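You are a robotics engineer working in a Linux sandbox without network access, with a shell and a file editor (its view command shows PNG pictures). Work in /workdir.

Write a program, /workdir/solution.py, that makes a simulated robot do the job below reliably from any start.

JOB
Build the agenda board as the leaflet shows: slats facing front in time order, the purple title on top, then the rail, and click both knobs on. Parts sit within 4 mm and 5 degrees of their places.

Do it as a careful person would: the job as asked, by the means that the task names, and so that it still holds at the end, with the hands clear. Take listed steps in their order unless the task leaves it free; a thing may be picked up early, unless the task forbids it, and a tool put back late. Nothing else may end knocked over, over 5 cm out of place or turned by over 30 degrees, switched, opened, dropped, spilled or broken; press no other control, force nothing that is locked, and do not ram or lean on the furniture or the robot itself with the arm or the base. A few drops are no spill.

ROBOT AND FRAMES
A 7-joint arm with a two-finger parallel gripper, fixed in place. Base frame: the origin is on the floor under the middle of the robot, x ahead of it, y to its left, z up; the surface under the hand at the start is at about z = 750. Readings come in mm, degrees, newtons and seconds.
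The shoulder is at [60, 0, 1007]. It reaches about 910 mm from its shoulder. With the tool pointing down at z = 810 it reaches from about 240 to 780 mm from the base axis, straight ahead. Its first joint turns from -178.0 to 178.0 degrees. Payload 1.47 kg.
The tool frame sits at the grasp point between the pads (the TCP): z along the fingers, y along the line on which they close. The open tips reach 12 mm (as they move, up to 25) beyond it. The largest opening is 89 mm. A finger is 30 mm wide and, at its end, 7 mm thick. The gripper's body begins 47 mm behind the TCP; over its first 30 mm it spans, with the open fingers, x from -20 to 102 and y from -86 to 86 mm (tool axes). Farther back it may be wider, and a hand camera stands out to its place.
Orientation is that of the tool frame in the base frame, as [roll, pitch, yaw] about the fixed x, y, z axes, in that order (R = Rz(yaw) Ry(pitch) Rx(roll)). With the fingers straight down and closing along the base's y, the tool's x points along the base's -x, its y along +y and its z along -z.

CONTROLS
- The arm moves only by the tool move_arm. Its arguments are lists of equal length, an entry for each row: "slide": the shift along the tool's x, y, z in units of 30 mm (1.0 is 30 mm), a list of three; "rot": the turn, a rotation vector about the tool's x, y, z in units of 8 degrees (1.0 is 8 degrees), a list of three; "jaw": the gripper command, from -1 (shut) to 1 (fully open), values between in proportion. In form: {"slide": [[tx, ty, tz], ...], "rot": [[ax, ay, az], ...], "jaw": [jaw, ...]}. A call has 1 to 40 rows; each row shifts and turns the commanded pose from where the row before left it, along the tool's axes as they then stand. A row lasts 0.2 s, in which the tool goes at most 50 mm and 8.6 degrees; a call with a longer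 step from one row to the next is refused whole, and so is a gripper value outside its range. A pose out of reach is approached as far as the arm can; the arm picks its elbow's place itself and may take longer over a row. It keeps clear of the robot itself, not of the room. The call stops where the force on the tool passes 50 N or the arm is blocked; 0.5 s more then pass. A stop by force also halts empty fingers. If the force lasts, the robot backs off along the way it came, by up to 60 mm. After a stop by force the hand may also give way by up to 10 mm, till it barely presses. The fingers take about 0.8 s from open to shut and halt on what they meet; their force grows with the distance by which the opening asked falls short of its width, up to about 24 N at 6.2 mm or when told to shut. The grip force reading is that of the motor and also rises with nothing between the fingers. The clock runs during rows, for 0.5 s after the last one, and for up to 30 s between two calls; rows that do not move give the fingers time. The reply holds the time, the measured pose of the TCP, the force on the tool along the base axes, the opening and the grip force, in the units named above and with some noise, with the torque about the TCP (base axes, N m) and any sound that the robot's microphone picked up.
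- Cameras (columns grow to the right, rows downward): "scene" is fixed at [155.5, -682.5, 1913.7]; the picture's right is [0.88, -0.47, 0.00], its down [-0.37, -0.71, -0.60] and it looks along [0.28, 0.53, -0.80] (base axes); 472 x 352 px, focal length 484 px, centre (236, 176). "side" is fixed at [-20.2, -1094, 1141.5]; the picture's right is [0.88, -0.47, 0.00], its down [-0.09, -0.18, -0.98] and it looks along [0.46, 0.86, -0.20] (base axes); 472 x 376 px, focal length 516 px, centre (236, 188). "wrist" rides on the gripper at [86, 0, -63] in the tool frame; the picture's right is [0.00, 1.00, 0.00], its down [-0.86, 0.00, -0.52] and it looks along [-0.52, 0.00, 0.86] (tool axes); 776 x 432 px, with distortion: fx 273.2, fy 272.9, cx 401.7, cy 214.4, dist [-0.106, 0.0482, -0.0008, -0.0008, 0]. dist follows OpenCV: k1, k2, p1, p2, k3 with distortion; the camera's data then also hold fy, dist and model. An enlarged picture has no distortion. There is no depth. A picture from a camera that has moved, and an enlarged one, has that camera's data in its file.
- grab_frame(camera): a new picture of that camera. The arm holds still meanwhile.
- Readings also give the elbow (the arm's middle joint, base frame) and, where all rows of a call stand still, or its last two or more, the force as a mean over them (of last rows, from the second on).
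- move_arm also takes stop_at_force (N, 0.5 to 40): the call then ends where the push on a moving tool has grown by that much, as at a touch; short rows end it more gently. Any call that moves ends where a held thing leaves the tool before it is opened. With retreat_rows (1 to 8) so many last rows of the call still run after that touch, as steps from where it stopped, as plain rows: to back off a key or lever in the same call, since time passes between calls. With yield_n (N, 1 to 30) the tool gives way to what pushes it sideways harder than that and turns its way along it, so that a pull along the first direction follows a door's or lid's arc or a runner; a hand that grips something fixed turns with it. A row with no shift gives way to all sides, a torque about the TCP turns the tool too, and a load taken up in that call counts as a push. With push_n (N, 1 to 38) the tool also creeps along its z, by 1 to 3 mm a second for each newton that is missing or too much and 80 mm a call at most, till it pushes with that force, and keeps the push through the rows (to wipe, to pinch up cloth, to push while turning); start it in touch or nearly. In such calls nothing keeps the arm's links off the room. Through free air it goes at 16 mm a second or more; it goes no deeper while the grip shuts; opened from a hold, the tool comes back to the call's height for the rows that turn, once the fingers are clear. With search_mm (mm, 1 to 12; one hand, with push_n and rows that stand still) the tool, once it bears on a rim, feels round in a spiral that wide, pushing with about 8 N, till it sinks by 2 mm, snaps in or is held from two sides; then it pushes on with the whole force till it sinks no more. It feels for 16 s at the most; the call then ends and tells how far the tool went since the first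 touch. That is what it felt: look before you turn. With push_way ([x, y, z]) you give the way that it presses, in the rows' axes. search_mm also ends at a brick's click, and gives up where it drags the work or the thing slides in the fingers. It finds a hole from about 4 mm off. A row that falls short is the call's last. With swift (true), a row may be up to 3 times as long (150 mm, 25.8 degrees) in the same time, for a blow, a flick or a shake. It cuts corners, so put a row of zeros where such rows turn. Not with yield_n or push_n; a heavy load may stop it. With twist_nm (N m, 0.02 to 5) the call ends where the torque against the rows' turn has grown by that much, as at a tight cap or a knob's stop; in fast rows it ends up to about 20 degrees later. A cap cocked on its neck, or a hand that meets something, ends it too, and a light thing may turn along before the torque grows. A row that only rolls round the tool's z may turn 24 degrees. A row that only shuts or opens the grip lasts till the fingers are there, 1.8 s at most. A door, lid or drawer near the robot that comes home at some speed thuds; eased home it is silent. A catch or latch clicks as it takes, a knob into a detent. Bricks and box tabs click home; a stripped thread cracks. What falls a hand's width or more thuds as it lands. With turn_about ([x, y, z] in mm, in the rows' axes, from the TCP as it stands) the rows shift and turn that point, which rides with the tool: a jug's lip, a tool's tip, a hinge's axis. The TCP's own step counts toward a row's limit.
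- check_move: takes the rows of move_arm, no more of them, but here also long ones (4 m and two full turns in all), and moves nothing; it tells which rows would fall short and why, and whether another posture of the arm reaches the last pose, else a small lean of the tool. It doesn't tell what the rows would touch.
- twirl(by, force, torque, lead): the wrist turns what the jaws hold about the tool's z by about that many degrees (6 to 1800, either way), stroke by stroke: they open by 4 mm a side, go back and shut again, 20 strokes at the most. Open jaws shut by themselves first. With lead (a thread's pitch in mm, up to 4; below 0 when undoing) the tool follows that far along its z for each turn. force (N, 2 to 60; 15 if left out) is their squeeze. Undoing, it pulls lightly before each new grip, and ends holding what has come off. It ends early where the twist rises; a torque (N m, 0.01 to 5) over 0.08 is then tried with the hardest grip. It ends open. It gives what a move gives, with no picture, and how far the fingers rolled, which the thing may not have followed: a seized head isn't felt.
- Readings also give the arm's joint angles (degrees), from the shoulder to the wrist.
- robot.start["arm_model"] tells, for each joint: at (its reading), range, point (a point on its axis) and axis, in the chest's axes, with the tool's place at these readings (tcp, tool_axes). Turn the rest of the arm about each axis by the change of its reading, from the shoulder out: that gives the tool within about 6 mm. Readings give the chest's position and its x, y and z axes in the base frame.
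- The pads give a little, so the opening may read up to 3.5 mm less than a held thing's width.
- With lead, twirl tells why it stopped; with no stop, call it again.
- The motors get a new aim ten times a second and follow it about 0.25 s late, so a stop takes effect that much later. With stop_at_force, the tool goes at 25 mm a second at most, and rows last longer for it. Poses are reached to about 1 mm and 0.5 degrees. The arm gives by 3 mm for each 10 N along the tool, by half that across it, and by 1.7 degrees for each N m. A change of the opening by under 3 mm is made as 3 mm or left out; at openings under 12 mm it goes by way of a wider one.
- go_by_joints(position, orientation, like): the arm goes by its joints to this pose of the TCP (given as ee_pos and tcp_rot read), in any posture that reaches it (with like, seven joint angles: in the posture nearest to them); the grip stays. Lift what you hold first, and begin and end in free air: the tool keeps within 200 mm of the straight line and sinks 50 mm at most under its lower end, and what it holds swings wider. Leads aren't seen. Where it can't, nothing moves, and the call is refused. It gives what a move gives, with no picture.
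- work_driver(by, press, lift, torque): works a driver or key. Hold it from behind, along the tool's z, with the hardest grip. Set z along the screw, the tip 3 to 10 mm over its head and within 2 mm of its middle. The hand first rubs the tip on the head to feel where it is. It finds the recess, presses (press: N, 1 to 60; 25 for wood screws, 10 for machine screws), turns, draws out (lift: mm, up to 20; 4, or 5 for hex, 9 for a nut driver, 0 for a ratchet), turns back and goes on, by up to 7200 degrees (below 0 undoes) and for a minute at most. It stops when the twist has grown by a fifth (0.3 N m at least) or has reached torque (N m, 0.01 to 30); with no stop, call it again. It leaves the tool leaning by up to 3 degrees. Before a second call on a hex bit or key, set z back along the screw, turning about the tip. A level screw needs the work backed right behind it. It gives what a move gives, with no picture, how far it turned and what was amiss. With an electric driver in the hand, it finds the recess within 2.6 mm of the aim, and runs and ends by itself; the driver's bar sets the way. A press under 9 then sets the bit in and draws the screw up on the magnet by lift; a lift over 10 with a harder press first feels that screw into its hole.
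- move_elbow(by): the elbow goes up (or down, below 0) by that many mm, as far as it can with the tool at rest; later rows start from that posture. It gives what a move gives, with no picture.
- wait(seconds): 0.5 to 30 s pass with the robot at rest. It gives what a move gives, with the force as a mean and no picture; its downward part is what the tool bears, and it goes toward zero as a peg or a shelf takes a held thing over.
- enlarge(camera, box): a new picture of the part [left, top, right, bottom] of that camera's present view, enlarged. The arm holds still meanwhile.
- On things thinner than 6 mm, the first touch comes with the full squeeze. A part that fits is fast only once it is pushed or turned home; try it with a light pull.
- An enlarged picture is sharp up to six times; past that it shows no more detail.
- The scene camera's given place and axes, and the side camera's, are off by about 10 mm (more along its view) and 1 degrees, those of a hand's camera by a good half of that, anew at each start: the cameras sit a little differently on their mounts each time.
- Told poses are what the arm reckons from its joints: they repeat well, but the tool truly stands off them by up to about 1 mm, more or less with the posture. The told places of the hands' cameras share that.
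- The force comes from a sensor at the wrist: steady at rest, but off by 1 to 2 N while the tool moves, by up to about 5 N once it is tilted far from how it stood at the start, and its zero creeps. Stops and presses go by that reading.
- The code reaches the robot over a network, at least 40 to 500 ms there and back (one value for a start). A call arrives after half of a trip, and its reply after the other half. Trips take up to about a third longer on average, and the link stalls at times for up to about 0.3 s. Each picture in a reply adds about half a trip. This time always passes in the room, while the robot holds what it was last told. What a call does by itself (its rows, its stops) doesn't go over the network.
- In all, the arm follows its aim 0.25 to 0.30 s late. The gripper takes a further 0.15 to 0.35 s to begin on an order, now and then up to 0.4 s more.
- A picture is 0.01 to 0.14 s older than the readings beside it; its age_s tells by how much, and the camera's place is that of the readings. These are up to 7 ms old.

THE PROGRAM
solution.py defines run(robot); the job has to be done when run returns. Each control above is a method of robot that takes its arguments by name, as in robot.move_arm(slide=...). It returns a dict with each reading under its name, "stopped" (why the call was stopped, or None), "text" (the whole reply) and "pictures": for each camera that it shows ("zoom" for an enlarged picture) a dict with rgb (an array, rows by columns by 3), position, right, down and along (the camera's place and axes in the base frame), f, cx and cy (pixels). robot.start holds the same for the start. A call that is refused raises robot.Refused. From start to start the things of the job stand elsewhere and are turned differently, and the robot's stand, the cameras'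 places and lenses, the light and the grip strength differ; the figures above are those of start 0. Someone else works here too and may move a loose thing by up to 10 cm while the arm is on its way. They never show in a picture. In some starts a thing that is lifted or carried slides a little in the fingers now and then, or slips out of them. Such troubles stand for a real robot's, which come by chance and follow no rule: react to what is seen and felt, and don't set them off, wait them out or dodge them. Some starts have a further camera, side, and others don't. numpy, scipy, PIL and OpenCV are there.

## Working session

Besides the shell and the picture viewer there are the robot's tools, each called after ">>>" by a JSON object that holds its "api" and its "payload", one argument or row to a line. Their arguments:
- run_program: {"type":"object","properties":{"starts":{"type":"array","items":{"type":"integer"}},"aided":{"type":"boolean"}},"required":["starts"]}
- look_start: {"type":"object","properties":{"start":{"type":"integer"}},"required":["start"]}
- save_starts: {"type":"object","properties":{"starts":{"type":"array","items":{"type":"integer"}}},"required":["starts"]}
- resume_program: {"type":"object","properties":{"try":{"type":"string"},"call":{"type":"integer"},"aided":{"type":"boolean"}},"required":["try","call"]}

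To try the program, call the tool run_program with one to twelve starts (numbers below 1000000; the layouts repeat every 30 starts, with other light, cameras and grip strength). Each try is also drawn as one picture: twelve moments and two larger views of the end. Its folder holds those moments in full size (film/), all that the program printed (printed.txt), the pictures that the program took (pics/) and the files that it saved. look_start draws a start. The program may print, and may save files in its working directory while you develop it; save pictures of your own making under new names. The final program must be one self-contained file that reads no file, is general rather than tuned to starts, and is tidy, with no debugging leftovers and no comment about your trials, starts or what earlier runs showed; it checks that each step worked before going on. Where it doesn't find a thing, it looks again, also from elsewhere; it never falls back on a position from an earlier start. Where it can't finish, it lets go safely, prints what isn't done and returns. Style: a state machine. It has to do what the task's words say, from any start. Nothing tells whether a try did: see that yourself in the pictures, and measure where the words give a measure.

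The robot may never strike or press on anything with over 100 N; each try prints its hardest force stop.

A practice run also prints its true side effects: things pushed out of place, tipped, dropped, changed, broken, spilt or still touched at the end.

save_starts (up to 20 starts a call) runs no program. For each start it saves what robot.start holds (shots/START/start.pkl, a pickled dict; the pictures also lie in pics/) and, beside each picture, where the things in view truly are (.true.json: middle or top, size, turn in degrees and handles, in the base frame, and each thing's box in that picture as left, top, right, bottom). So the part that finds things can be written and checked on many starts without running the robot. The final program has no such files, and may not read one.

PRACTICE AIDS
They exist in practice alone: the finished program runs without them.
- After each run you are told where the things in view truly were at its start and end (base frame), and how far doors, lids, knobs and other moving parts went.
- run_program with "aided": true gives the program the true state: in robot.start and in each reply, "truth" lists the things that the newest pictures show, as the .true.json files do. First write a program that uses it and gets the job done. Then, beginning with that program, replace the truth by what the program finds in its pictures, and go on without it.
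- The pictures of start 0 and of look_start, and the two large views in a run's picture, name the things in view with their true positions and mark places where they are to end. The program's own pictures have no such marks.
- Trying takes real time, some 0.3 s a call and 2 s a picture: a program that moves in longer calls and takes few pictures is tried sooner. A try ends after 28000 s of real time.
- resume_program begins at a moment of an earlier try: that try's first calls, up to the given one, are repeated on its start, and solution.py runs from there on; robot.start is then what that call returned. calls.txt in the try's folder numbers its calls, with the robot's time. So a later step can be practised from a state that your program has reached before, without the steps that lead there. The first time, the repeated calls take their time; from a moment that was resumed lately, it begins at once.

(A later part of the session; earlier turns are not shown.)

View /workdir/tmp/a.png

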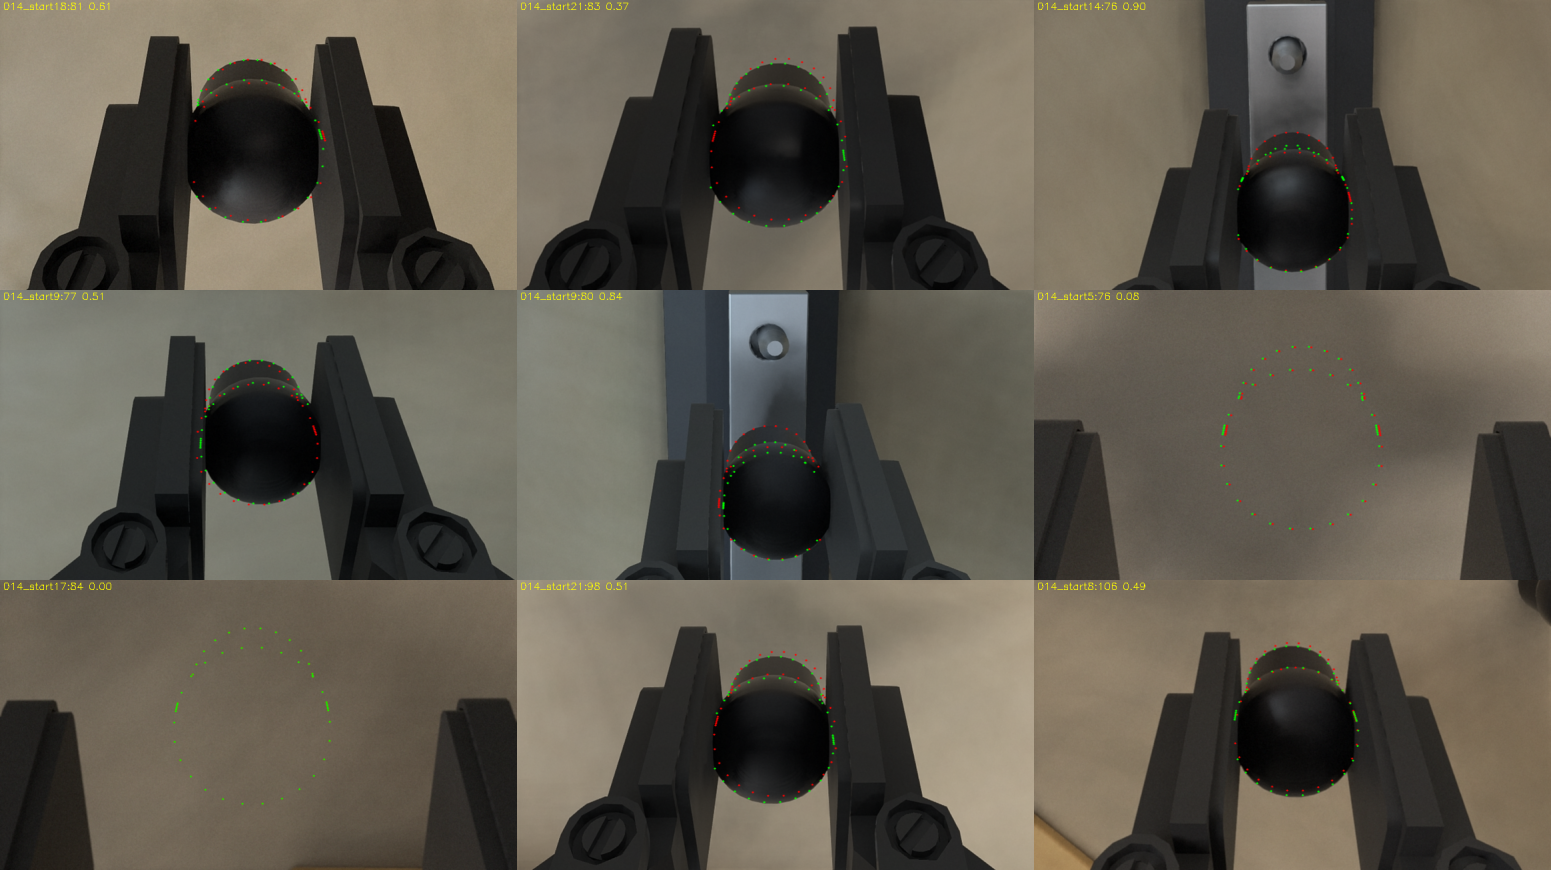

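```bash
cd /workdir; ls; wc -l src/*.py; cat src/a_geometry.py
```

```text
dev
pics
runs
shots
solution.py
src
start0
tmp
  254 src/a_geometry.py
  253 src/b_vision.py
  114 src/c_survey.py
  155 src/d_motion.py
  126 src/e_arm.py
   82 src/f_grasps.py
  575 src/g_builder.py
 1559 total
"""Builds the agenda board: two posts, seven slats, the top rail and two knobs.

Everything is found with the wrist camera: roughly by colour and outline in a plan view of
the table, then exactly by fitting the part's edges in an enlarged picture. A state machine
takes each part through FIND, PICK, CARRY, INSERT and CHECK, and goes back to FIND when a
step did not work. Lengths are mm, angles degrees, poses 4x4 matrices in the base frame.
"""
import contextlib
import enum
import functools
import itertools
from dataclasses import dataclass, replace

import cv2
import numpy as np
from numpy.linalg import inv, norm
from scipy.ndimage import map_coordinates
from scipy.optimize import least_squares
from scipy.spatial import ConvexHull
from scipy.spatial.transform import Rotation

TABLE = 750.0
UP = np.array([0.0, 0.0, 1.0])
NOTHING = np.zeros((0, 4, 4))


# ------------------------------------------------------------------------------ geometry

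def pose(position=(0, 0, 0), turn=(0, 0, 0)):
    """A pose from a position and a rotation vector."""
    result = np.eye(4)
    result[:3, :3] = Rotation.from_rotvec(turn, degrees=True).as_matrix()
    result[:3, 3] = position
    return result


def level(x=0.0, y=0.0, z=0.0, yaw=0.0):
    return pose((x, y, z), (0, 0, yaw))


def pitched(angle):
    return pose(turn=(0, angle, 0))


def rolled(angle):
    return pose(turn=(angle, 0, 0))


def nudge(change):
    """A pose from six numbers: three shifts and three turns."""
    return pose(change[:3], change[3:6])


def raised(frame, height):
    return level(z=height) @ frame


def mapped(frame, points):
    return np.asarray(points, float) @ frame[:3, :3].T + frame[:3, 3]


def turn_of(frame):
    return Rotation.from_matrix(frame[:3, :3]).as_rotvec(degrees=True)


def bearing(vector):
    return np.degrees(np.arctan2(vector[1], vector[0]))


def toward(angle):
    return np.array([np.cos(np.radians(angle)), np.sin(np.radians(angle)), 0.0])


def wrapped(angle):
    return (angle + 180.0) % 360.0 - 180.0


def mean_level(frames):
    """The level pose on the table in the middle of those given."""
    mean = np.mean(frames, axis=0)
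    return level(*mean[:2, 3], TABLE, bearing(mean[:3, 0]))


def difference(first, second):
    """Distance and angle between two poses."""
    step = inv(first) @ second
    return norm(step[:3, 3]), norm(turn_of(step))


def unit(vectors):
    return vectors / (norm(vectors, axis=-1, keepdims=True) + 1e-12)


def across(vectors, axes):
    """Unit vectors along the part of `vectors` that is square to the unit vectors `axes`."""
    return unit(vectors - (vectors * axes).sum(axis=-1, keepdims=True) * axes)


def box(x, y, z):
    """A box, as the matrix that maps the cube from -1 to 1 onto these three ranges."""
    ranges = np.array([x, y, z], float)
    result = np.diag([*np.ptp(ranges, axis=1) / 2, 1.0])
    result[:3, 3] = ranges.mean(axis=1)
    return result


def grown(boxes, margin):
    boxes = np.array(boxes)
    boxes[:, :3, :3] *= 1 + margin / norm(boxes[:, :3, :3], axis=1, keepdims=True)
    return boxes


def gaps(moving, fixed, ample=25.0):
    """For each row of moving boxes, its least gap to the fixed ones; `ample` at the most."""
    extents = (np.abs(moving[..., None, :3, :3]).sum(axis=-1) + np.abs(fixed[:, :3, :3]).sum(axis=-1))
    near = (np.abs(moving[..., None, :3, 3] - fixed[:, :3, 3]) < extents + ample).all(axis=-1)
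    rows, columns, partners = np.nonzero(near)
    first, second = moving[rows, columns, :3], fixed[partners, :3]
    edges = np.concatenate([first[..., :3], second[..., :3]], axis=-1)
    sides = unit(edges.transpose(0, 2, 1))
    crossed = np.cross(sides[:, :3, None], sides[:, None, 3:]).reshape(-1, 9, 3)
    axes = unit(np.concatenate([sides, crossed + 1e-6 * sides[:, :1]], axis=1))
    apart = np.abs(axes @ (first - second)[..., 3:])[..., 0] - np.abs(axes @ edges).sum(axis=-1)
    least = np.full(len(moving), ample)
    np.minimum.at(least, rows, apart.max(axis=1, initial=-np.inf))
    return least


def behind(boxes, eye, points):
    """Which points are in or behind one of the boxes, as seen from the eye."""
    hidden = np.zeros(len(points), bool)
    for back in map(inv, boxes):
        start, rays = mapped(back, eye)[:, None], back[:3, :3] @ (points - eye).T + 1e-12
        low, high = (-1 - start) / rays, (1 - start) / rays
        enters = np.maximum(np.minimum(low, high).max(axis=0), 0)
        hidden |= enters < np.minimum(np.maximum(low, high).min(axis=0), 1)
    return hidden


def box_corners(x, y, z):
    return np.array(list(itertools.product(x, y, z)), float)


def lathe_corners(profile, x=0.0, facets=24):
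    return np.array([radius * toward(angle) + (x, 0, z) for radius, z in profile
                     for angle in np.arange(facets) * 360.0 / facets])


class Solid:
    """A convex body: its face planes and its edges, each with the normals on both sides."""

    def __init__(self, corners):
        hull = ConvexHull(corners)
        self.corners = corners
        self.planes = np.unique(hull.equations.round(6), axis=0)
        normals = hull.equations[:, :3]
        self.edges = [(*corners[np.delete(hull.simplices[face], k)], normals[face], normals[other])
                      for face, others in enumerate(hull.neighbors)
                      for k, other in enumerate(others)
                      if other > face and normals[face] @ normals[other] < 0.9999]

    def heights(self, points):
        return points @ self.planes[:, :3].T + self.planes[:, 3]

    def hides(self, eye, points):
        """Which points lie behind the body, as seen from the eye."""
        near, far = self.heights(eye) + 0.1, self.heights(points) + 0.1
        crossing = near / np.where(near == far, 1e-9, near - far)
        enters = np.where((near > 0) & (far <= 0), crossing, 0.0).max(axis=1)
        leaves = np.where((near <= 0) & (far > 0), crossing, 1.0).min(axis=1)
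        return (enters < leaves) & ~((near > 0) & (far > 0)).any(axis=1)


class Shape:
    """Convex bodies joined to one part, with sample points along the edges that may show."""

    def __init__(self, bodies, lines=(), spacing=4.0, creases=True):
        self.solids = [Solid(corners) for corners in bodies]
        self.corners = np.vstack(bodies)
        self.low, self.high = self.corners.min(axis=0), self.corners.max(axis=0)
        self.middle = (self.low + self.high) / 2
        self.boxes = np.array([box(*zip(body.min(axis=0), body.max(axis=0))) for body in bodies])
        self.creases = creases
        groups = [self._sample(lines, spacing)] if lines else []
        for solid in self.solids:
            samples = self._sample(solid.edges, spacing)
            for other in self.solids:
                if other is not solid:
                    samples = samples[other.heights(samples[:, 0]).max(axis=1) > 0.05]
            groups.append(samples)
        self.points, self.tangents, self.left, self.right = np.vstack(groups).transpose(1, 0, 2)

    @staticmethod
    def _sample(edges, spacing):
        samples = []
        for start, end, left, right in edges:
            length = norm(end - start)
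            count = max(1, int(length / spacing), min(8, int(length / 0.8)) if length > 4 else 0)
            for share in (np.arange(count) + 1) / (count + 1):
                samples.append([start + share * (end - start), (end - start) / length, left, right])
        return np.array(samples)

    def showing(self, eye):
        """Which samples lie on the outline or on a clearly seen crease."""
        rays = eye - self.points
        rays /= norm(rays, axis=1, keepdims=True)
        left, right = (rays * self.left).sum(axis=1), (rays * self.right).sum(axis=1)
        shown = (left > 0) != (right > 0)
        if self.creases:
            sharp = (self.left * self.right).sum(axis=1) < 0.5
            shown |= sharp & (np.minimum(left, right) > 0.15)
        for solid in self.solids:
            shown[shown] &= ~solid.hides(eye, self.points[shown])
        return shown


# ------------------------------------------------------------------------------- the kit
# Each part has its origin in the middle of its underside, x along it and its front at -y.

PLINTH_HEIGHT = 36.0
SOCKET_X, SOCKET_FLOOR = 106.0, 7.5
POST_HEIGHT, PIN_HEIGHT, PIN_X = 198.0, 18.0, -4.0
POST_TOP = SOCKET_FLOOR + POST_HEIGHT
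HOLE_X = SOCKET_X - PIN_X
POST_SEATS = [level(SOCKET_X, 0, SOCKET_FLOOR, 180), level(-SOCKET_X, 0, SOCKET_FLOOR, 0)]
SLAT_HEIGHT, RAIL_HEIGHT, KNOB_HEIGHT = 24.0, 8.0, 26.0
BLOCK_SOCKET_X, HOLDER_FLOOR, SLOT_DEPTH, REST_HEIGHT = 30.0, 6.0, 9.0, 14.0

# The slats from the bottom up, as the leaflet shows them, with the range of their hues when
# the table's colour is taken for white.
SLAT_HUES = {"blue": (212, 234), "teal": (172, 208), "green": (85, 170), "yellow": (42, 72),
             "orange": (15, 39), "red": (-20, 13), "purple": (236, 285)}


def groove_lip(side):
    section = [(2.9, 0), (9, 0), (9, POST_HEIGHT), (5.9, POST_HEIGHT), (2.9, POST_HEIGHT - 6)]
    return np.array([(x, side * y, z) for x in (5, 12) for y, z in section], float)


def hole_rim(x, radius, z):
    ring = lathe_corners([(radius, z)], x)
    return [(start, end, UP, -UP) for start, end in zip(ring, np.roll(ring, 1, axis=0))]


PLINTH = Shape([np.vstack([box_corners((-135, 135), (-55, 55), (2.7, 20)),
                           box_corners((-135, 135), (-28, 28), (PLINTH_HEIGHT,))])], creases=False)
POST = Shape([box_corners((-12, 5), (-9, 9), (0, POST_HEIGHT)), groove_lip(1), groove_lip(-1),
              lathe_corners([(4, POST_HEIGHT), (4, POST_HEIGHT + 13),
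                             (2, POST_HEIGHT + PIN_HEIGHT)], PIN_X, 12)], spacing=5.0)
SLAT = Shape([box_corners((-100, 100), (-2.5, 2.5), (0, SLAT_HEIGHT))])
RAIL = Shape([box_corners((-124, 124), (-11, 11), (0, RAIL_HEIGHT))],
             hole_rim(HOLE_X, 5.2, RAIL_HEIGHT) + hole_rim(-HOLE_X, 5.2, RAIL_HEIGHT))
KNOB = Shape([lathe_corners([(11, 0), (11, 14)]),
              lathe_corners([(11, 13), (12.5, 16), (12.5, 21), (7, KNOB_HEIGHT)])], creases=False)
```

```bash
cd /workdir; cat src/b_vision.py
```

```text
# -------------------------------------------------------------------------------- vision

class Picture:
    """A wrist camera picture. `mount` corrects the told camera pose; `hand` masks the fingers."""

    def __init__(self, data, mount, hand=()):
        self.rgb = np.ascontiguousarray(data["rgb"])
        self.told = np.eye(4)
        axes = np.column_stack([data["right"], data["down"], data["along"]])
        self.told[:3, :3] = Rotation.from_matrix(axes).as_matrix()
        self.told[:3, 3] = data["position"]
        self.camera = self.told @ mount
        self.focal = np.array([data["f"], data.get("fy", data["f"])])
        self.centre = np.array([data["cx"], data["cy"]]) - 0.5
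        self.distortion = data.get("dist")
        self.size = np.array(self.rgb.shape[1::-1])
        self.hand = list(hand)
        self.tones = cv2.GaussianBlur(np.log(self.rgb.astype(np.float32) + 25), (0, 0), 0.8)

    def project(self, points):
        """Pixels of points in the camera's frame; what is out of view lands outside."""
        plane = np.clip(points[..., :2] / np.maximum(points[..., 2:], 1e-3), -3, 3)
        if self.distortion is not None:
            k1, k2, p1, p2 = self.distortion[:4]
            x, y = plane[..., 0], plane[..., 1]
            r2 = x * x + y * y
            gain = 1 + k1 * r2 + k2 * r2 * r2
            plane = np.stack([x * gain + 2 * p1 * x * y + p2 * (r2 + 2 * x * x),
                              y * gain + 2 * p2 * x * y + p1 * (r2 + 2 * y * y)], axis=-1)
        return plane * self.focal + self.centre

    def inside(self, pixels, border=2.0):
        return ((pixels > border) & (pixels < self.size - 1 - border)).all(axis=-1)

    def covered(self, points, others=()):
        """Which base-frame points are behind the hand or behind other boxes."""
        return behind([*self.hand, *others], self.camera[:3, 3], points)

    def sample(self, image, points, others=()):
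        """The image's values at a grid of base-frame points, and where these are in view."""
        pixels = self.project(mapped(inv(self.camera), points)).astype(np.float32)
        seen = self.inside(pixels)
        seen[seen] = ~self.covered(points[seen], others)
        return cv2.remap(image, pixels[..., 0], pixels[..., 1], cv2.INTER_LINEAR), seen


def face_grid(frame, xs, ys, zs):
    """A two-dimensional grid of points on a face; one of the three ranges is a single value."""
    grid = np.stack(np.meshgrid(xs, ys, zs, indexing="ij"), axis=-1).squeeze()
    return mapped(frame, grid)


class Sight:
    """The edges of one shape that one picture should show when the shape is near `frame`."""

    def __init__(self, picture, shape, frame, others=()):
        self.picture = picture
        shown = shape.showing(mapped(inv(frame), picture.camera[:3, 3]))
        points = mapped(frame, shape.points[shown])
        pixels = picture.project(mapped(inv(picture.camera), points))
        shown[shown] = picture.inside(pixels, 4) & ~picture.covered(points, others)
        self.points, self.tangents = shape.points[shown], shape.tangents[shown]
        ways = np.abs(self.tangents).argmax(axis=1)
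        self.weights = 1 / np.sqrt(np.bincount(ways, minlength=3)[ways] + 4)
        self.lengthwise = ways == np.argmax(shape.high - shape.low)

    def pixels(self, relative):
        """Where the samples fall, the edges' normals there, and the pixels per mm."""
        points = mapped(relative, self.points)
        pixels = self.picture.project(points)
        along = self.picture.project(points + 0.01 * self.tangents @ relative[:3, :3].T) - pixels
        along /= norm(along, axis=1, keepdims=True) + 1e-12
        return pixels, along[:, ::-1] * (1, -1), self.picture.focal[0] / np.median(points[:, 2])

    def edges(self, relative, reach):
        """The picture's best edge within `reach` mm of each sample, and whether there is one."""
        pixels, normals, scale = self.pixels(relative)
        reach = np.clip(reach * scale, 2.5, 30)
        steps = np.arange(-reach - 1, reach + 1.01, 0.5)
        along = normals[:, ::-1] * (1, -1)
        grid = (pixels[:, None, None] + steps[:, None, None] * normals[:, None, None]
                + np.arange(-2, 3)[:, None] * along[:, None, None])
        profile = np.stack([map_coordinates(self.picture.tones[..., channel],
                                            [grid[..., 1], grid[..., 0]], order=1, mode="nearest")
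                            for channel in range(3)], axis=-1).mean(axis=2)
        slope = norm(profile[:, 2:] - profile[:, :-2], axis=-1)
        before, peak, after, steps = slope[:, :-2], slope[:, 1:-1], slope[:, 2:], steps[2:-2]
        merit = ((peak >= before) & (peak >= after)) * np.sqrt(peak) * np.exp(-(steps / reach) ** 2)
        best = np.arange(len(merit)), merit.argmax(axis=1)
        bend = np.minimum(before[best] - 2 * peak[best] + after[best], -1e-9)
        offsets = steps[best[1]] + np.clip(0.25 * (before[best] - after[best]) / bend, -0.5, 0.5)
        clear = (merit[best] > 0) & (peak[best] > 0.025)
        return pixels + offsets[:, None] * normals, normals, clear, scale

    def support(self, relative):
        """From 0 to 1: how well the picture confirms both the long edges and the ends."""
        if len(self.points) < 12:
            return 0.0
        found, normals, clear, scale = self.edges(relative, 1.2)
        misses = np.abs(((self.pixels(relative)[0] - found) * normals).sum(axis=1))
        hits = clear & (misses < max(1.2, 0.4 * scale))
        sides, ends = [hits[group].mean() if group.sum() > 4 else hits.mean()
                       for group in (self.lengthwise, ~self.lengthwise)]
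        return np.sqrt(sides * (0.1 + 0.9 * ends))

    def contrast(self, relative, look):
        """How much the image `look` differs between the two sides of the edges."""
        if len(self.points) < 12:
            return 0.0
        pixels, normals, scale = self.pixels(relative)
        first, second = [map_coordinates(look, (pixels + side * scale * normals).T[::-1], order=1)
                         for side in (2, -2)]
        return np.abs(first - second).mean()

    def scores(self, relatives, step, tones):
        """How well each of many poses puts the samples on edges of `tones`, to `step` mm."""
        _, normals, scale = self.pixels(relatives[len(relatives) // 2])
        blur = max(1.0, 0.45 * step * scale)
        soft = cv2.GaussianBlur(tones, (0, 0), blur).reshape(*tones.shape[:2], -1)
        dy, dx = np.gradient(soft * blur, axis=(0, 1))
        tensor = np.stack([dx * dx, 2 * dx * dy, dy * dy], axis=-1).sum(axis=2)
        keep = np.linspace(0, len(normals) - 1, min(160, len(normals))).astype(int)
        nx, ny = normals[keep].T
        across, lengthwise = np.c_[nx * nx, nx * ny, ny * ny], np.c_[ny * ny, -nx * ny, nx * nx]
        scores = []
        for batch in np.array_split(relatives, len(relatives) // 2000 + 1):
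            points = self.points[keep] @ batch[:, :3, :3].transpose(0, 2, 1) + batch[:, None, :3, 3]
            pixels = self.picture.project(points)
            column, row = np.clip(np.rint(pixels), 0, self.picture.size - 1).astype(int).T
            local = tensor[row.T, column.T]
            strength = np.sqrt(np.maximum((local * (across - 2 * lengthwise)).sum(axis=-1), 0))
            scores.append(np.average(self.picture.inside(pixels) * strength / (strength + 0.04),
                                     axis=1, weights=self.weights[keep]))
        return np.concatenate(scores)


def refine(sights, relatives, sigma, start=None, reaches=(2.5, 1.5, 1.0, 0.6, 0.4)):
    """Robust least squares: the parameters for which `relatives(parameters)`, the poses of
    the sights' shapes in their cameras, fit the pictures. `sigma` is their prior spread."""
    sigma = np.maximum(sigma, 1e-6)
    values = np.zeros(len(sigma)) if start is None else np.array(start, float)
    free = np.flatnonzero(sigma > 1e-5)
    for reach in reaches:
        found = [sight.edges(relative, reach) for sight, relative in zip(sights, relatives(values))]

        def misses(trial):
            return np.concatenate([
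                ((sight.picture.project(mapped(relative, sight.points)) - pixels) * normals)
                .sum(axis=1)[clear]
                for sight, relative, (pixels, normals, clear, _)
                in zip(sights, relatives(trial), found)])

        slack = np.concatenate([np.full(clear.sum(), max(0.6, 0.3 * reach * scale))
                                for _, _, clear, scale in found])
        now = misses(values)
        slopes = np.column_stack([(misses(values + 0.01 * np.eye(len(values))[k]) - now) / 0.01
                                  for k in free])
        for _ in range(4):
            weights = 0.5 / (1 + (now / slack) ** 2) ** 2
            normal = slopes.T @ (slopes * weights[:, None]) + np.diag(sigma[free] ** -2)
            values[free] -= np.linalg.solve(
                normal, slopes.T @ (weights * now) + values[free] / sigma[free] ** 2)
            now = misses(values)
    return values


def locate(pictures, shape, guess, span, sigma, others=(), pivot=None, tones=None):
    """The shape's pose near `guess`, and the share of its edges that the pictures confirm.

    Both `span` (how far to search) and `sigma` (how freely to fit) give three shifts and three
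    turns in the axes of `pivot`, by default the shape's own at its middle. `tones` may turn a
    picture into an image in which only this shape stands out."""
    if pivot is None:
        pivot = guess @ pose(shape.middle)
    lever = inv(pivot) @ guess
    sights = [Sight(picture, shape, guess, others) for picture in pictures]
    sights = [sight for sight in sights if len(sight.points) >= 12]
    if not sights:
        return guess, 0.0
    squares = mapped(lever, sights[0].points) ** 2
    radii = np.sqrt(np.percentile(squares.sum(axis=1, keepdims=True) - squares, 80, axis=0))
    travel = np.array(span) * np.r_[1, 1, 1, np.radians(radii)]
    step = 1.2
    while np.prod(2 * np.ceil(travel / step) + 1) > 16000:
        step *= 1.1
    changes = np.array(list(itertools.product(*[
        np.linspace(-reach, reach, 2 * int(np.ceil(way / step)) + 1)
        for reach, way in zip(span, travel)])))
    trials = np.tile(np.eye(4), (len(changes), 1, 1))
    trials[:, :3, :3] = Rotation.from_rotvec(changes[:, 3:], degrees=True).as_matrix()
    trials[:, :3, 3] = changes[:, :3]
    scores = sum(sight.scores(inv(sight.picture.camera) @ pivot @ trials @ lever, step,
                              tones(sight.picture) if tones else sight.picture.tones)
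                 for sight in sights)
    best = guess, 0.0
    for _ in range(1 if tones else 3):
        values = changes[scores.argmax()]
        scores[np.abs((changes - values) * travel / np.maximum(span, 1e-9)).max(axis=1)
               < 2.5 * step] = -1
        for reaches in ((1.5 * step, step, 1.0), (1.0, 0.6, 0.4)):
            frame = pivot @ nudge(values) @ lever
            sights = [Sight(picture, shape, frame, others) for picture in pictures]
            sights = [sight for sight in sights if len(sight.points) >= 12]
            if sights:
                values = refine(sights, lambda change: [
                    inv(sight.picture.camera) @ pivot @ nudge(change) @ lever for sight in sights],
                    sigma, values, reaches)
        frame = pivot @ nudge(values) @ lever
        support = np.mean([sight.support(inv(sight.picture.camera) @ frame)
                           for sight in sights] or [0.0])
        if support > best[1] + 0.03:
            best = frame, support
        if scores.max() < 0:
            break
    return best


def calibrate(pictures, sightings, others):
    """From the plinth's poses as fitted in each picture: the correction of the camera's mount
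    under which all pictures show one plinth, the pose of that, and its support."""
    plinth = mean_level(sightings)
    sigma = np.array([6, 6, 6, 1, 1, 1, 8, 8, 0.4, 0.01, 0.01, 3] + [0.25] * (3 * len(pictures)))

    def relatives(values):
        return [inv(picture.told @ nudge(values[:6])) @ pose(shift) @ plinth @ nudge(values[6:12])
                for picture, shift in zip(pictures, values[12:].reshape(-1, 3))]

    def corners(poses):
        return np.ravel([picture.project(mapped(relative, PLINTH.corners))
                         for picture, relative in zip(pictures, poses)])

    seen = corners([inv(picture.camera) @ at for picture, at in zip(pictures, sightings)])
    values = least_squares(lambda trial: np.r_[corners(relatives(trial)) - seen, trial / sigma],
                           np.zeros(len(sigma)), loss="soft_l1", x_scale=sigma).x
    for reaches in ((4, 3, 2), (1.5, 1.0, 0.6, 0.6)):
        sights = [Sight(picture, PLINTH, picture.camera @ relative, others)
                  for picture, relative in zip(pictures, relatives(values))]
        values = refine(sights, relatives, sigma, values, reaches)
    supports = [sight.support(relative) for sight, relative in zip(sights, relatives(values))]
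    return nudge(values[:6]), plinth @ nudge(values[6:12]), np.mean(supports)


def print_contrast(picture, frame, half_length, half_depth, heights):
    """How strongly the front face of the thing at `frame` is lettered; 0 if it doesn't show."""
    if unit(mapped(inv(frame), picture.camera[:3, 3]) + (0, half_depth, 0))[1] > -0.12:
        return 0.0
    grid = face_grid(frame, np.arange(-half_length, half_length, 0.4), [-half_depth],
                     np.arange(*heights, 0.4))
    tones, seen = picture.sample(picture.tones, grid)
    ripple = norm(tones - cv2.blur(tones, (1, 25)), axis=-1)
    return np.percentile(ripple[seen], 90) if seen.any() else 0.0
```

```bash
cd /workdir; cat src/f_grasps.py; cat src/e_arm.py
```

```text
# -------------------------------------------------------------------------------- grasps

@dataclass(eq=False)
class Grasp:
    frame: np.ndarray       # the tool's pose in the part's frame
    width: float            # the part's width between the fingers
    opening: float          # the opening with which the fingers come and go
    hover: float            # the rise of the tool at which the fingers are clear of the part
    cost: float
    lean: float = 0.0       # the angle by which the closing fingers tip the part in its holder

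    def tipped(self, at):
        """The pose that the part at `at` takes when the fingers have closed on it."""
        return at @ pose((0, 0, SLOT_DEPTH), (self.lean, 0, 0)) @ level(z=-SLOT_DEPTH)


def grasp(shape, heading, tilt, offset, lowest, width, opening, cost):
    """A grasp `offset` mm toward the camera, with the fingers' lowest corner at height `lowest`."""
    depth = FINGER_REACH * np.cos(np.radians(tilt)) + 15 * abs(np.sin(np.radians(tilt)))
    frame = aimed(offset * toward(heading) + (lowest + depth) * UP, heading, tilt)
    return Grasp(frame, width, opening, shape.high[2] - lowest + 9, cost)


def slat_grasps(styles):
    """Grasps from either end. A slat has play in its slot, so a far one can be taken leaning."""
    return [replace(grasp(SLAT, heading, tilt, offset, 5 + abs(lean) / 5, 5, 18 + abs(lean) / 4,
                          cost + (lean / 6) ** 2), lean=lean)
            for heading in (0, 180) for tilt, offset, cost in styles
            for lean in (0, 4, -4, 8, -8, 12, -12, 16, -16, 19, -19)]


@dataclass(eq=False)
class Kind:
    shape: Shape
    grasps: list            # the grasps in which the part can be put into its place
    fetching: list          # those that only serve to bring it to where it is grasped anew
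    symmetries: tuple       # the turns about the vertical under which the part stays the same
    lift: float             # the rise that takes it clear of where it lay
    peek: tuple             # the shift (toward the camera, across, up) that bares its place
    doubt: tuple            # how far a lead may be off: along, across and in its turn
    proof: float            # the support with which a picture has to confirm it


POSTS = Kind(POST, [grasp(POST, heading, tilt, 0, POST_HEIGHT - 38, width, width + 16, cost)
                    for heading, width in ((0, 18), (90, 24), (180, 18), (270, 24))
                    for tilt, cost in ((0, 0.5), (10, 0), (20, 0), (28, 0.5), (35, 1.5))],
             [], (0,), 39, (-40, 0, 16), (30, 30, 24), 0.62)
SLATS = Kind(SLAT, slat_grasps([(20, 8, 0), (25, 18, 1), (16, 2, 1.5)]),
             slat_grasps([(8, 0, 0.5), (30, 0, 0.3), (40, 0, 0.8), (30, -40, 1.2)]),
             (0,), 34, (0, 0, 0), (50, 15, 7), 0.45)
RAILS = Kind(RAIL, [grasp(RAIL, 0, tilt, offset, -6, 22, 40, cost)
                    for tilt, offset, cost in ((20, 30, 0), (30, 30, 1), (10, 42, 2))],
             [], (0, 180), 32, (0, 28, 0), (25, 20, 7), 0.45)
KNOBS = Kind(KNOB, [grasp(KNOB, 0, tilt, 0, 3.5, 25, 42, cost)
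                    for tilt, cost in ((10, 0.5), (20, 0), (30, 1), (38, 3))],
             [], tuple(range(0, 360, 15)), 45, (-28, 0, 0), (22, 22, 0), 0.55)
KINDS = {"post": POSTS, "rail": RAILS, "knob": KNOBS, **dict.fromkeys(SLAT_HUES, SLATS)}


def strain(tools, opening, obstacles, clutter):
    """A cost for tool poses near the arm's limits or near obstacles; infinite if impossible.
    Clutter is known only roughly, so it rules nothing out."""
    spare = spare_reach(tools)
    if spare < 0:
        return np.inf
    body = body_boxes(tools, finger_boxes(opening))
    gap = gaps(body, obstacles).min()
    if gap < 2.5:
        return np.inf
    return 30 / (spare + 6) + 8 / gap + 0.3 * (12 - gaps(body, clutter, 12.0).min())


def easiest(kind, grip, at, rise, obstacles, clutter=NOTHING):
    """Of the poses that are the same to the part as `at`, the one at which the arm has the
    least strain in that grasp, from there up to `rise` above it; and that strain."""
    heights = np.linspace(0, max(rise, grip.hover), 2 + int(rise / 50))
    poses = [at @ level(yaw=turn) for turn in kind.symmetries]
    costs = [strain(np.array([raised(frame, height) for height in heights]) @ grip.frame,
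                    grip.opening, obstacles, clutter) for frame in poses]
    return poses[np.argmin(costs)], min(costs)


# ----------------------------------------------------------------------------------- arm

class Trouble(Exception):
    """A step did not work."""


class Arm:
    """The robot's controls in terms of poses: `tool` is where the tool is, `aim` where it was sent."""

    def __init__(self, robot):
        self.robot = robot
        self.sounds = ""
        self._note(robot.start)
        self.aim, self.opening = self.tool, FULL_OPENING
        self.mount = np.eye(4)
        self.wide_angle = Picture(robot.start["pictures"]["wrist"], self.mount)
        self.lens = inv(self.tool) @ self.wide_angle.told

    def _note(self, reply):
        self.tool = pose(reply["ee_pos"])
        self.tool[:3, :3] = Rotation.from_euler("xyz", reply["tcp_rot"], degrees=True).as_matrix()
        self.width, self.elbow = reply["width"], np.array(reply["elbow"])
        self.empty = self.width < 1.5
        self.twisted = abs(reply["joint angles"][2]) > 60
        self.sounds += str(reply.get("heard", ""))

    def follow(self, poses, **options):
        """Sends the tool through the poses, one a row; false if it was stopped on the way."""
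        for first in range(0, len(poses), 40):
            rows = np.array(poses[first:first + 40])
            steps = inv(np.array([self.aim, *rows[:-1]])) @ rows
            reply = self.robot.move_arm(slide=(steps[:, :3, 3] / 30).tolist(),
                                        rot=[(turn_of(step) / 8).tolist() for step in steps],
                                        jaw=[2 * self.opening / FULL_OPENING - 1] * len(rows), **options)
            self._note(reply)
            if reply["stopped"]:
                way = np.vstack([line_between(start, goal, 0.25, 0.25)
                                 for start, goal in zip([self.aim, *rows], rows)])
                marks = np.array([(0, 0, 0, 1), (100, 0, 0, 1), (0, 100, 0, 1)]).T
                self.aim = way[norm((way - self.tool) @ marks, axis=(1, 2)).argmin()]
                return False
            self.aim = rows[-1]
        return True

    def slide(self, *goals, step=40.0, **options):
        """Goes in straight lines through the goals, `step` mm a row."""
        return self.follow([row for start, goal in zip([self.aim, *goals], goals)
                            for row in line_between(start, goal, step, min(8.0, step))], **options)

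    def settle(self, goal, focus=(0, 0, 0)):
        """Shifts the aim until the tool's point `focus` stands where `goal` puts it. The arm
        turns in steps of half a degree, so only shifts can do that."""
        for gain in (1.0, 0.6):
            error = mapped(goal, focus) - mapped(self.tool, focus)
            if norm(error) < 0.85:
                break
            self.follow([pose(gain * error) @ self.aim] * 2)

    def travel(self, goal, obstacles, load=NOTHING):
        """Goes to the goal on a free route, with the boxes `load` in the hand."""
        legs = plan_route(self.aim, goal, np.concatenate([finger_boxes(self.width), load]), obstacles)
        if legs is None:
            raise Trouble("there is no free route")
        for poses in legs:
            if not self.slide(*poses[::-2][::-1], step=48.0):
                raise Trouble("the arm was stopped on its way")
        if norm(self.elbow - posture(goal)[1]) > 90:
            self._note(self.robot.move_elbow(by=200))
        if difference(self.tool, goal)[0] > 2.5:
            self.follow([self.aim] * 3)
        if difference(self.tool, goal)[0] > 3:
            self.aim = self.tool
            self.slide(goal, step=10)
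        error = (self.tool - goal)[:3, 3]
        self.aim = pose(error * (1.0 if norm(error) > 3 else 0.3)) @ self.aim
        if norm(error) > 8:
            raise Trouble("the arm fell short")

    def rise_to(self, height):
        if height > self.aim[2, 3] + 1:
            self.slide(within_reach(raised(self.aim, height - self.aim[2, 3])), step=20)

    def unfold(self, goal):
        """Rises and goes by the joints to the goal, so that the elbow is up."""
        self.rise_to(goal[2, 3])
        self._note(self.robot.go_by_joints(
            position=goal[:3, 3].tolist(),
            orientation=Rotation.from_matrix(goal[:3, :3]).as_euler("xyz", degrees=True).tolist(),
            like=[azimuth(goal[:3, 3]), -20, 0, 110, 0, 60, float(wrist_roll(goal))]))
        self.aim = goal

    def set_opening(self, opening):
        if opening != self.opening:
            self.opening = opening
            self.follow([self.aim])

    def _picture(self, data, margin=0.0):
        picture = Picture(data, self.mount)
        self.tool = picture.told @ inv(self.lens)
        picture.hand = list(self.tool @ grown([*finger_boxes(self.width), HAND_BODY[0]], margin))
        return picture

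    def wide_picture(self):
        return self._picture(self.robot.grab_frame(camera="wrist")["pictures"]["wrist"], 6.0)

    def close_picture(self, points, margin):
        """An enlarged picture of the points, as far as they are in view, and `margin` mm around."""
        around = (points[:, None] + margin * np.vstack([np.eye(3), -np.eye(3)])).reshape(-1, 3)
        pixels = self.wide_angle.project(mapped(inv(self.tool @ self.lens @ self.mount), around))
        size = self.wide_angle.size
        low, high = np.clip(pixels.min(axis=0), 0, size), np.clip(pixels.max(axis=0), 0, size)
        half = np.maximum(high - low, size / 6) / 2
        middle = np.clip((low + high) / 2, half, size - half)
        corners = np.rint([*middle - half, *middle + half]).astype(int).tolist()
        return self._picture(self.robot.enlarge(camera="wrist", box=corners)["pictures"]["zoom"])

    def overlook(self, eye, target, turn=0.0):
        """The tool pose that puts the camera at `eye`, or as near as it gets, looking at `target`;
        `turn` is the camera's heading relative to the way from the robot."""
        heading = azimuth(eye) + turn
        ahead = np.degrees(np.arctan2((target - eye) @ toward(heading), eye[2] - target[2]))
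        tool = aimed((0, 0, 0), heading, np.clip(ahead + 18, 0, 45))
        tool[:3, 3] = eye - mapped(tool, self.lens[:3, 3])
        return within_reach(tool)
```

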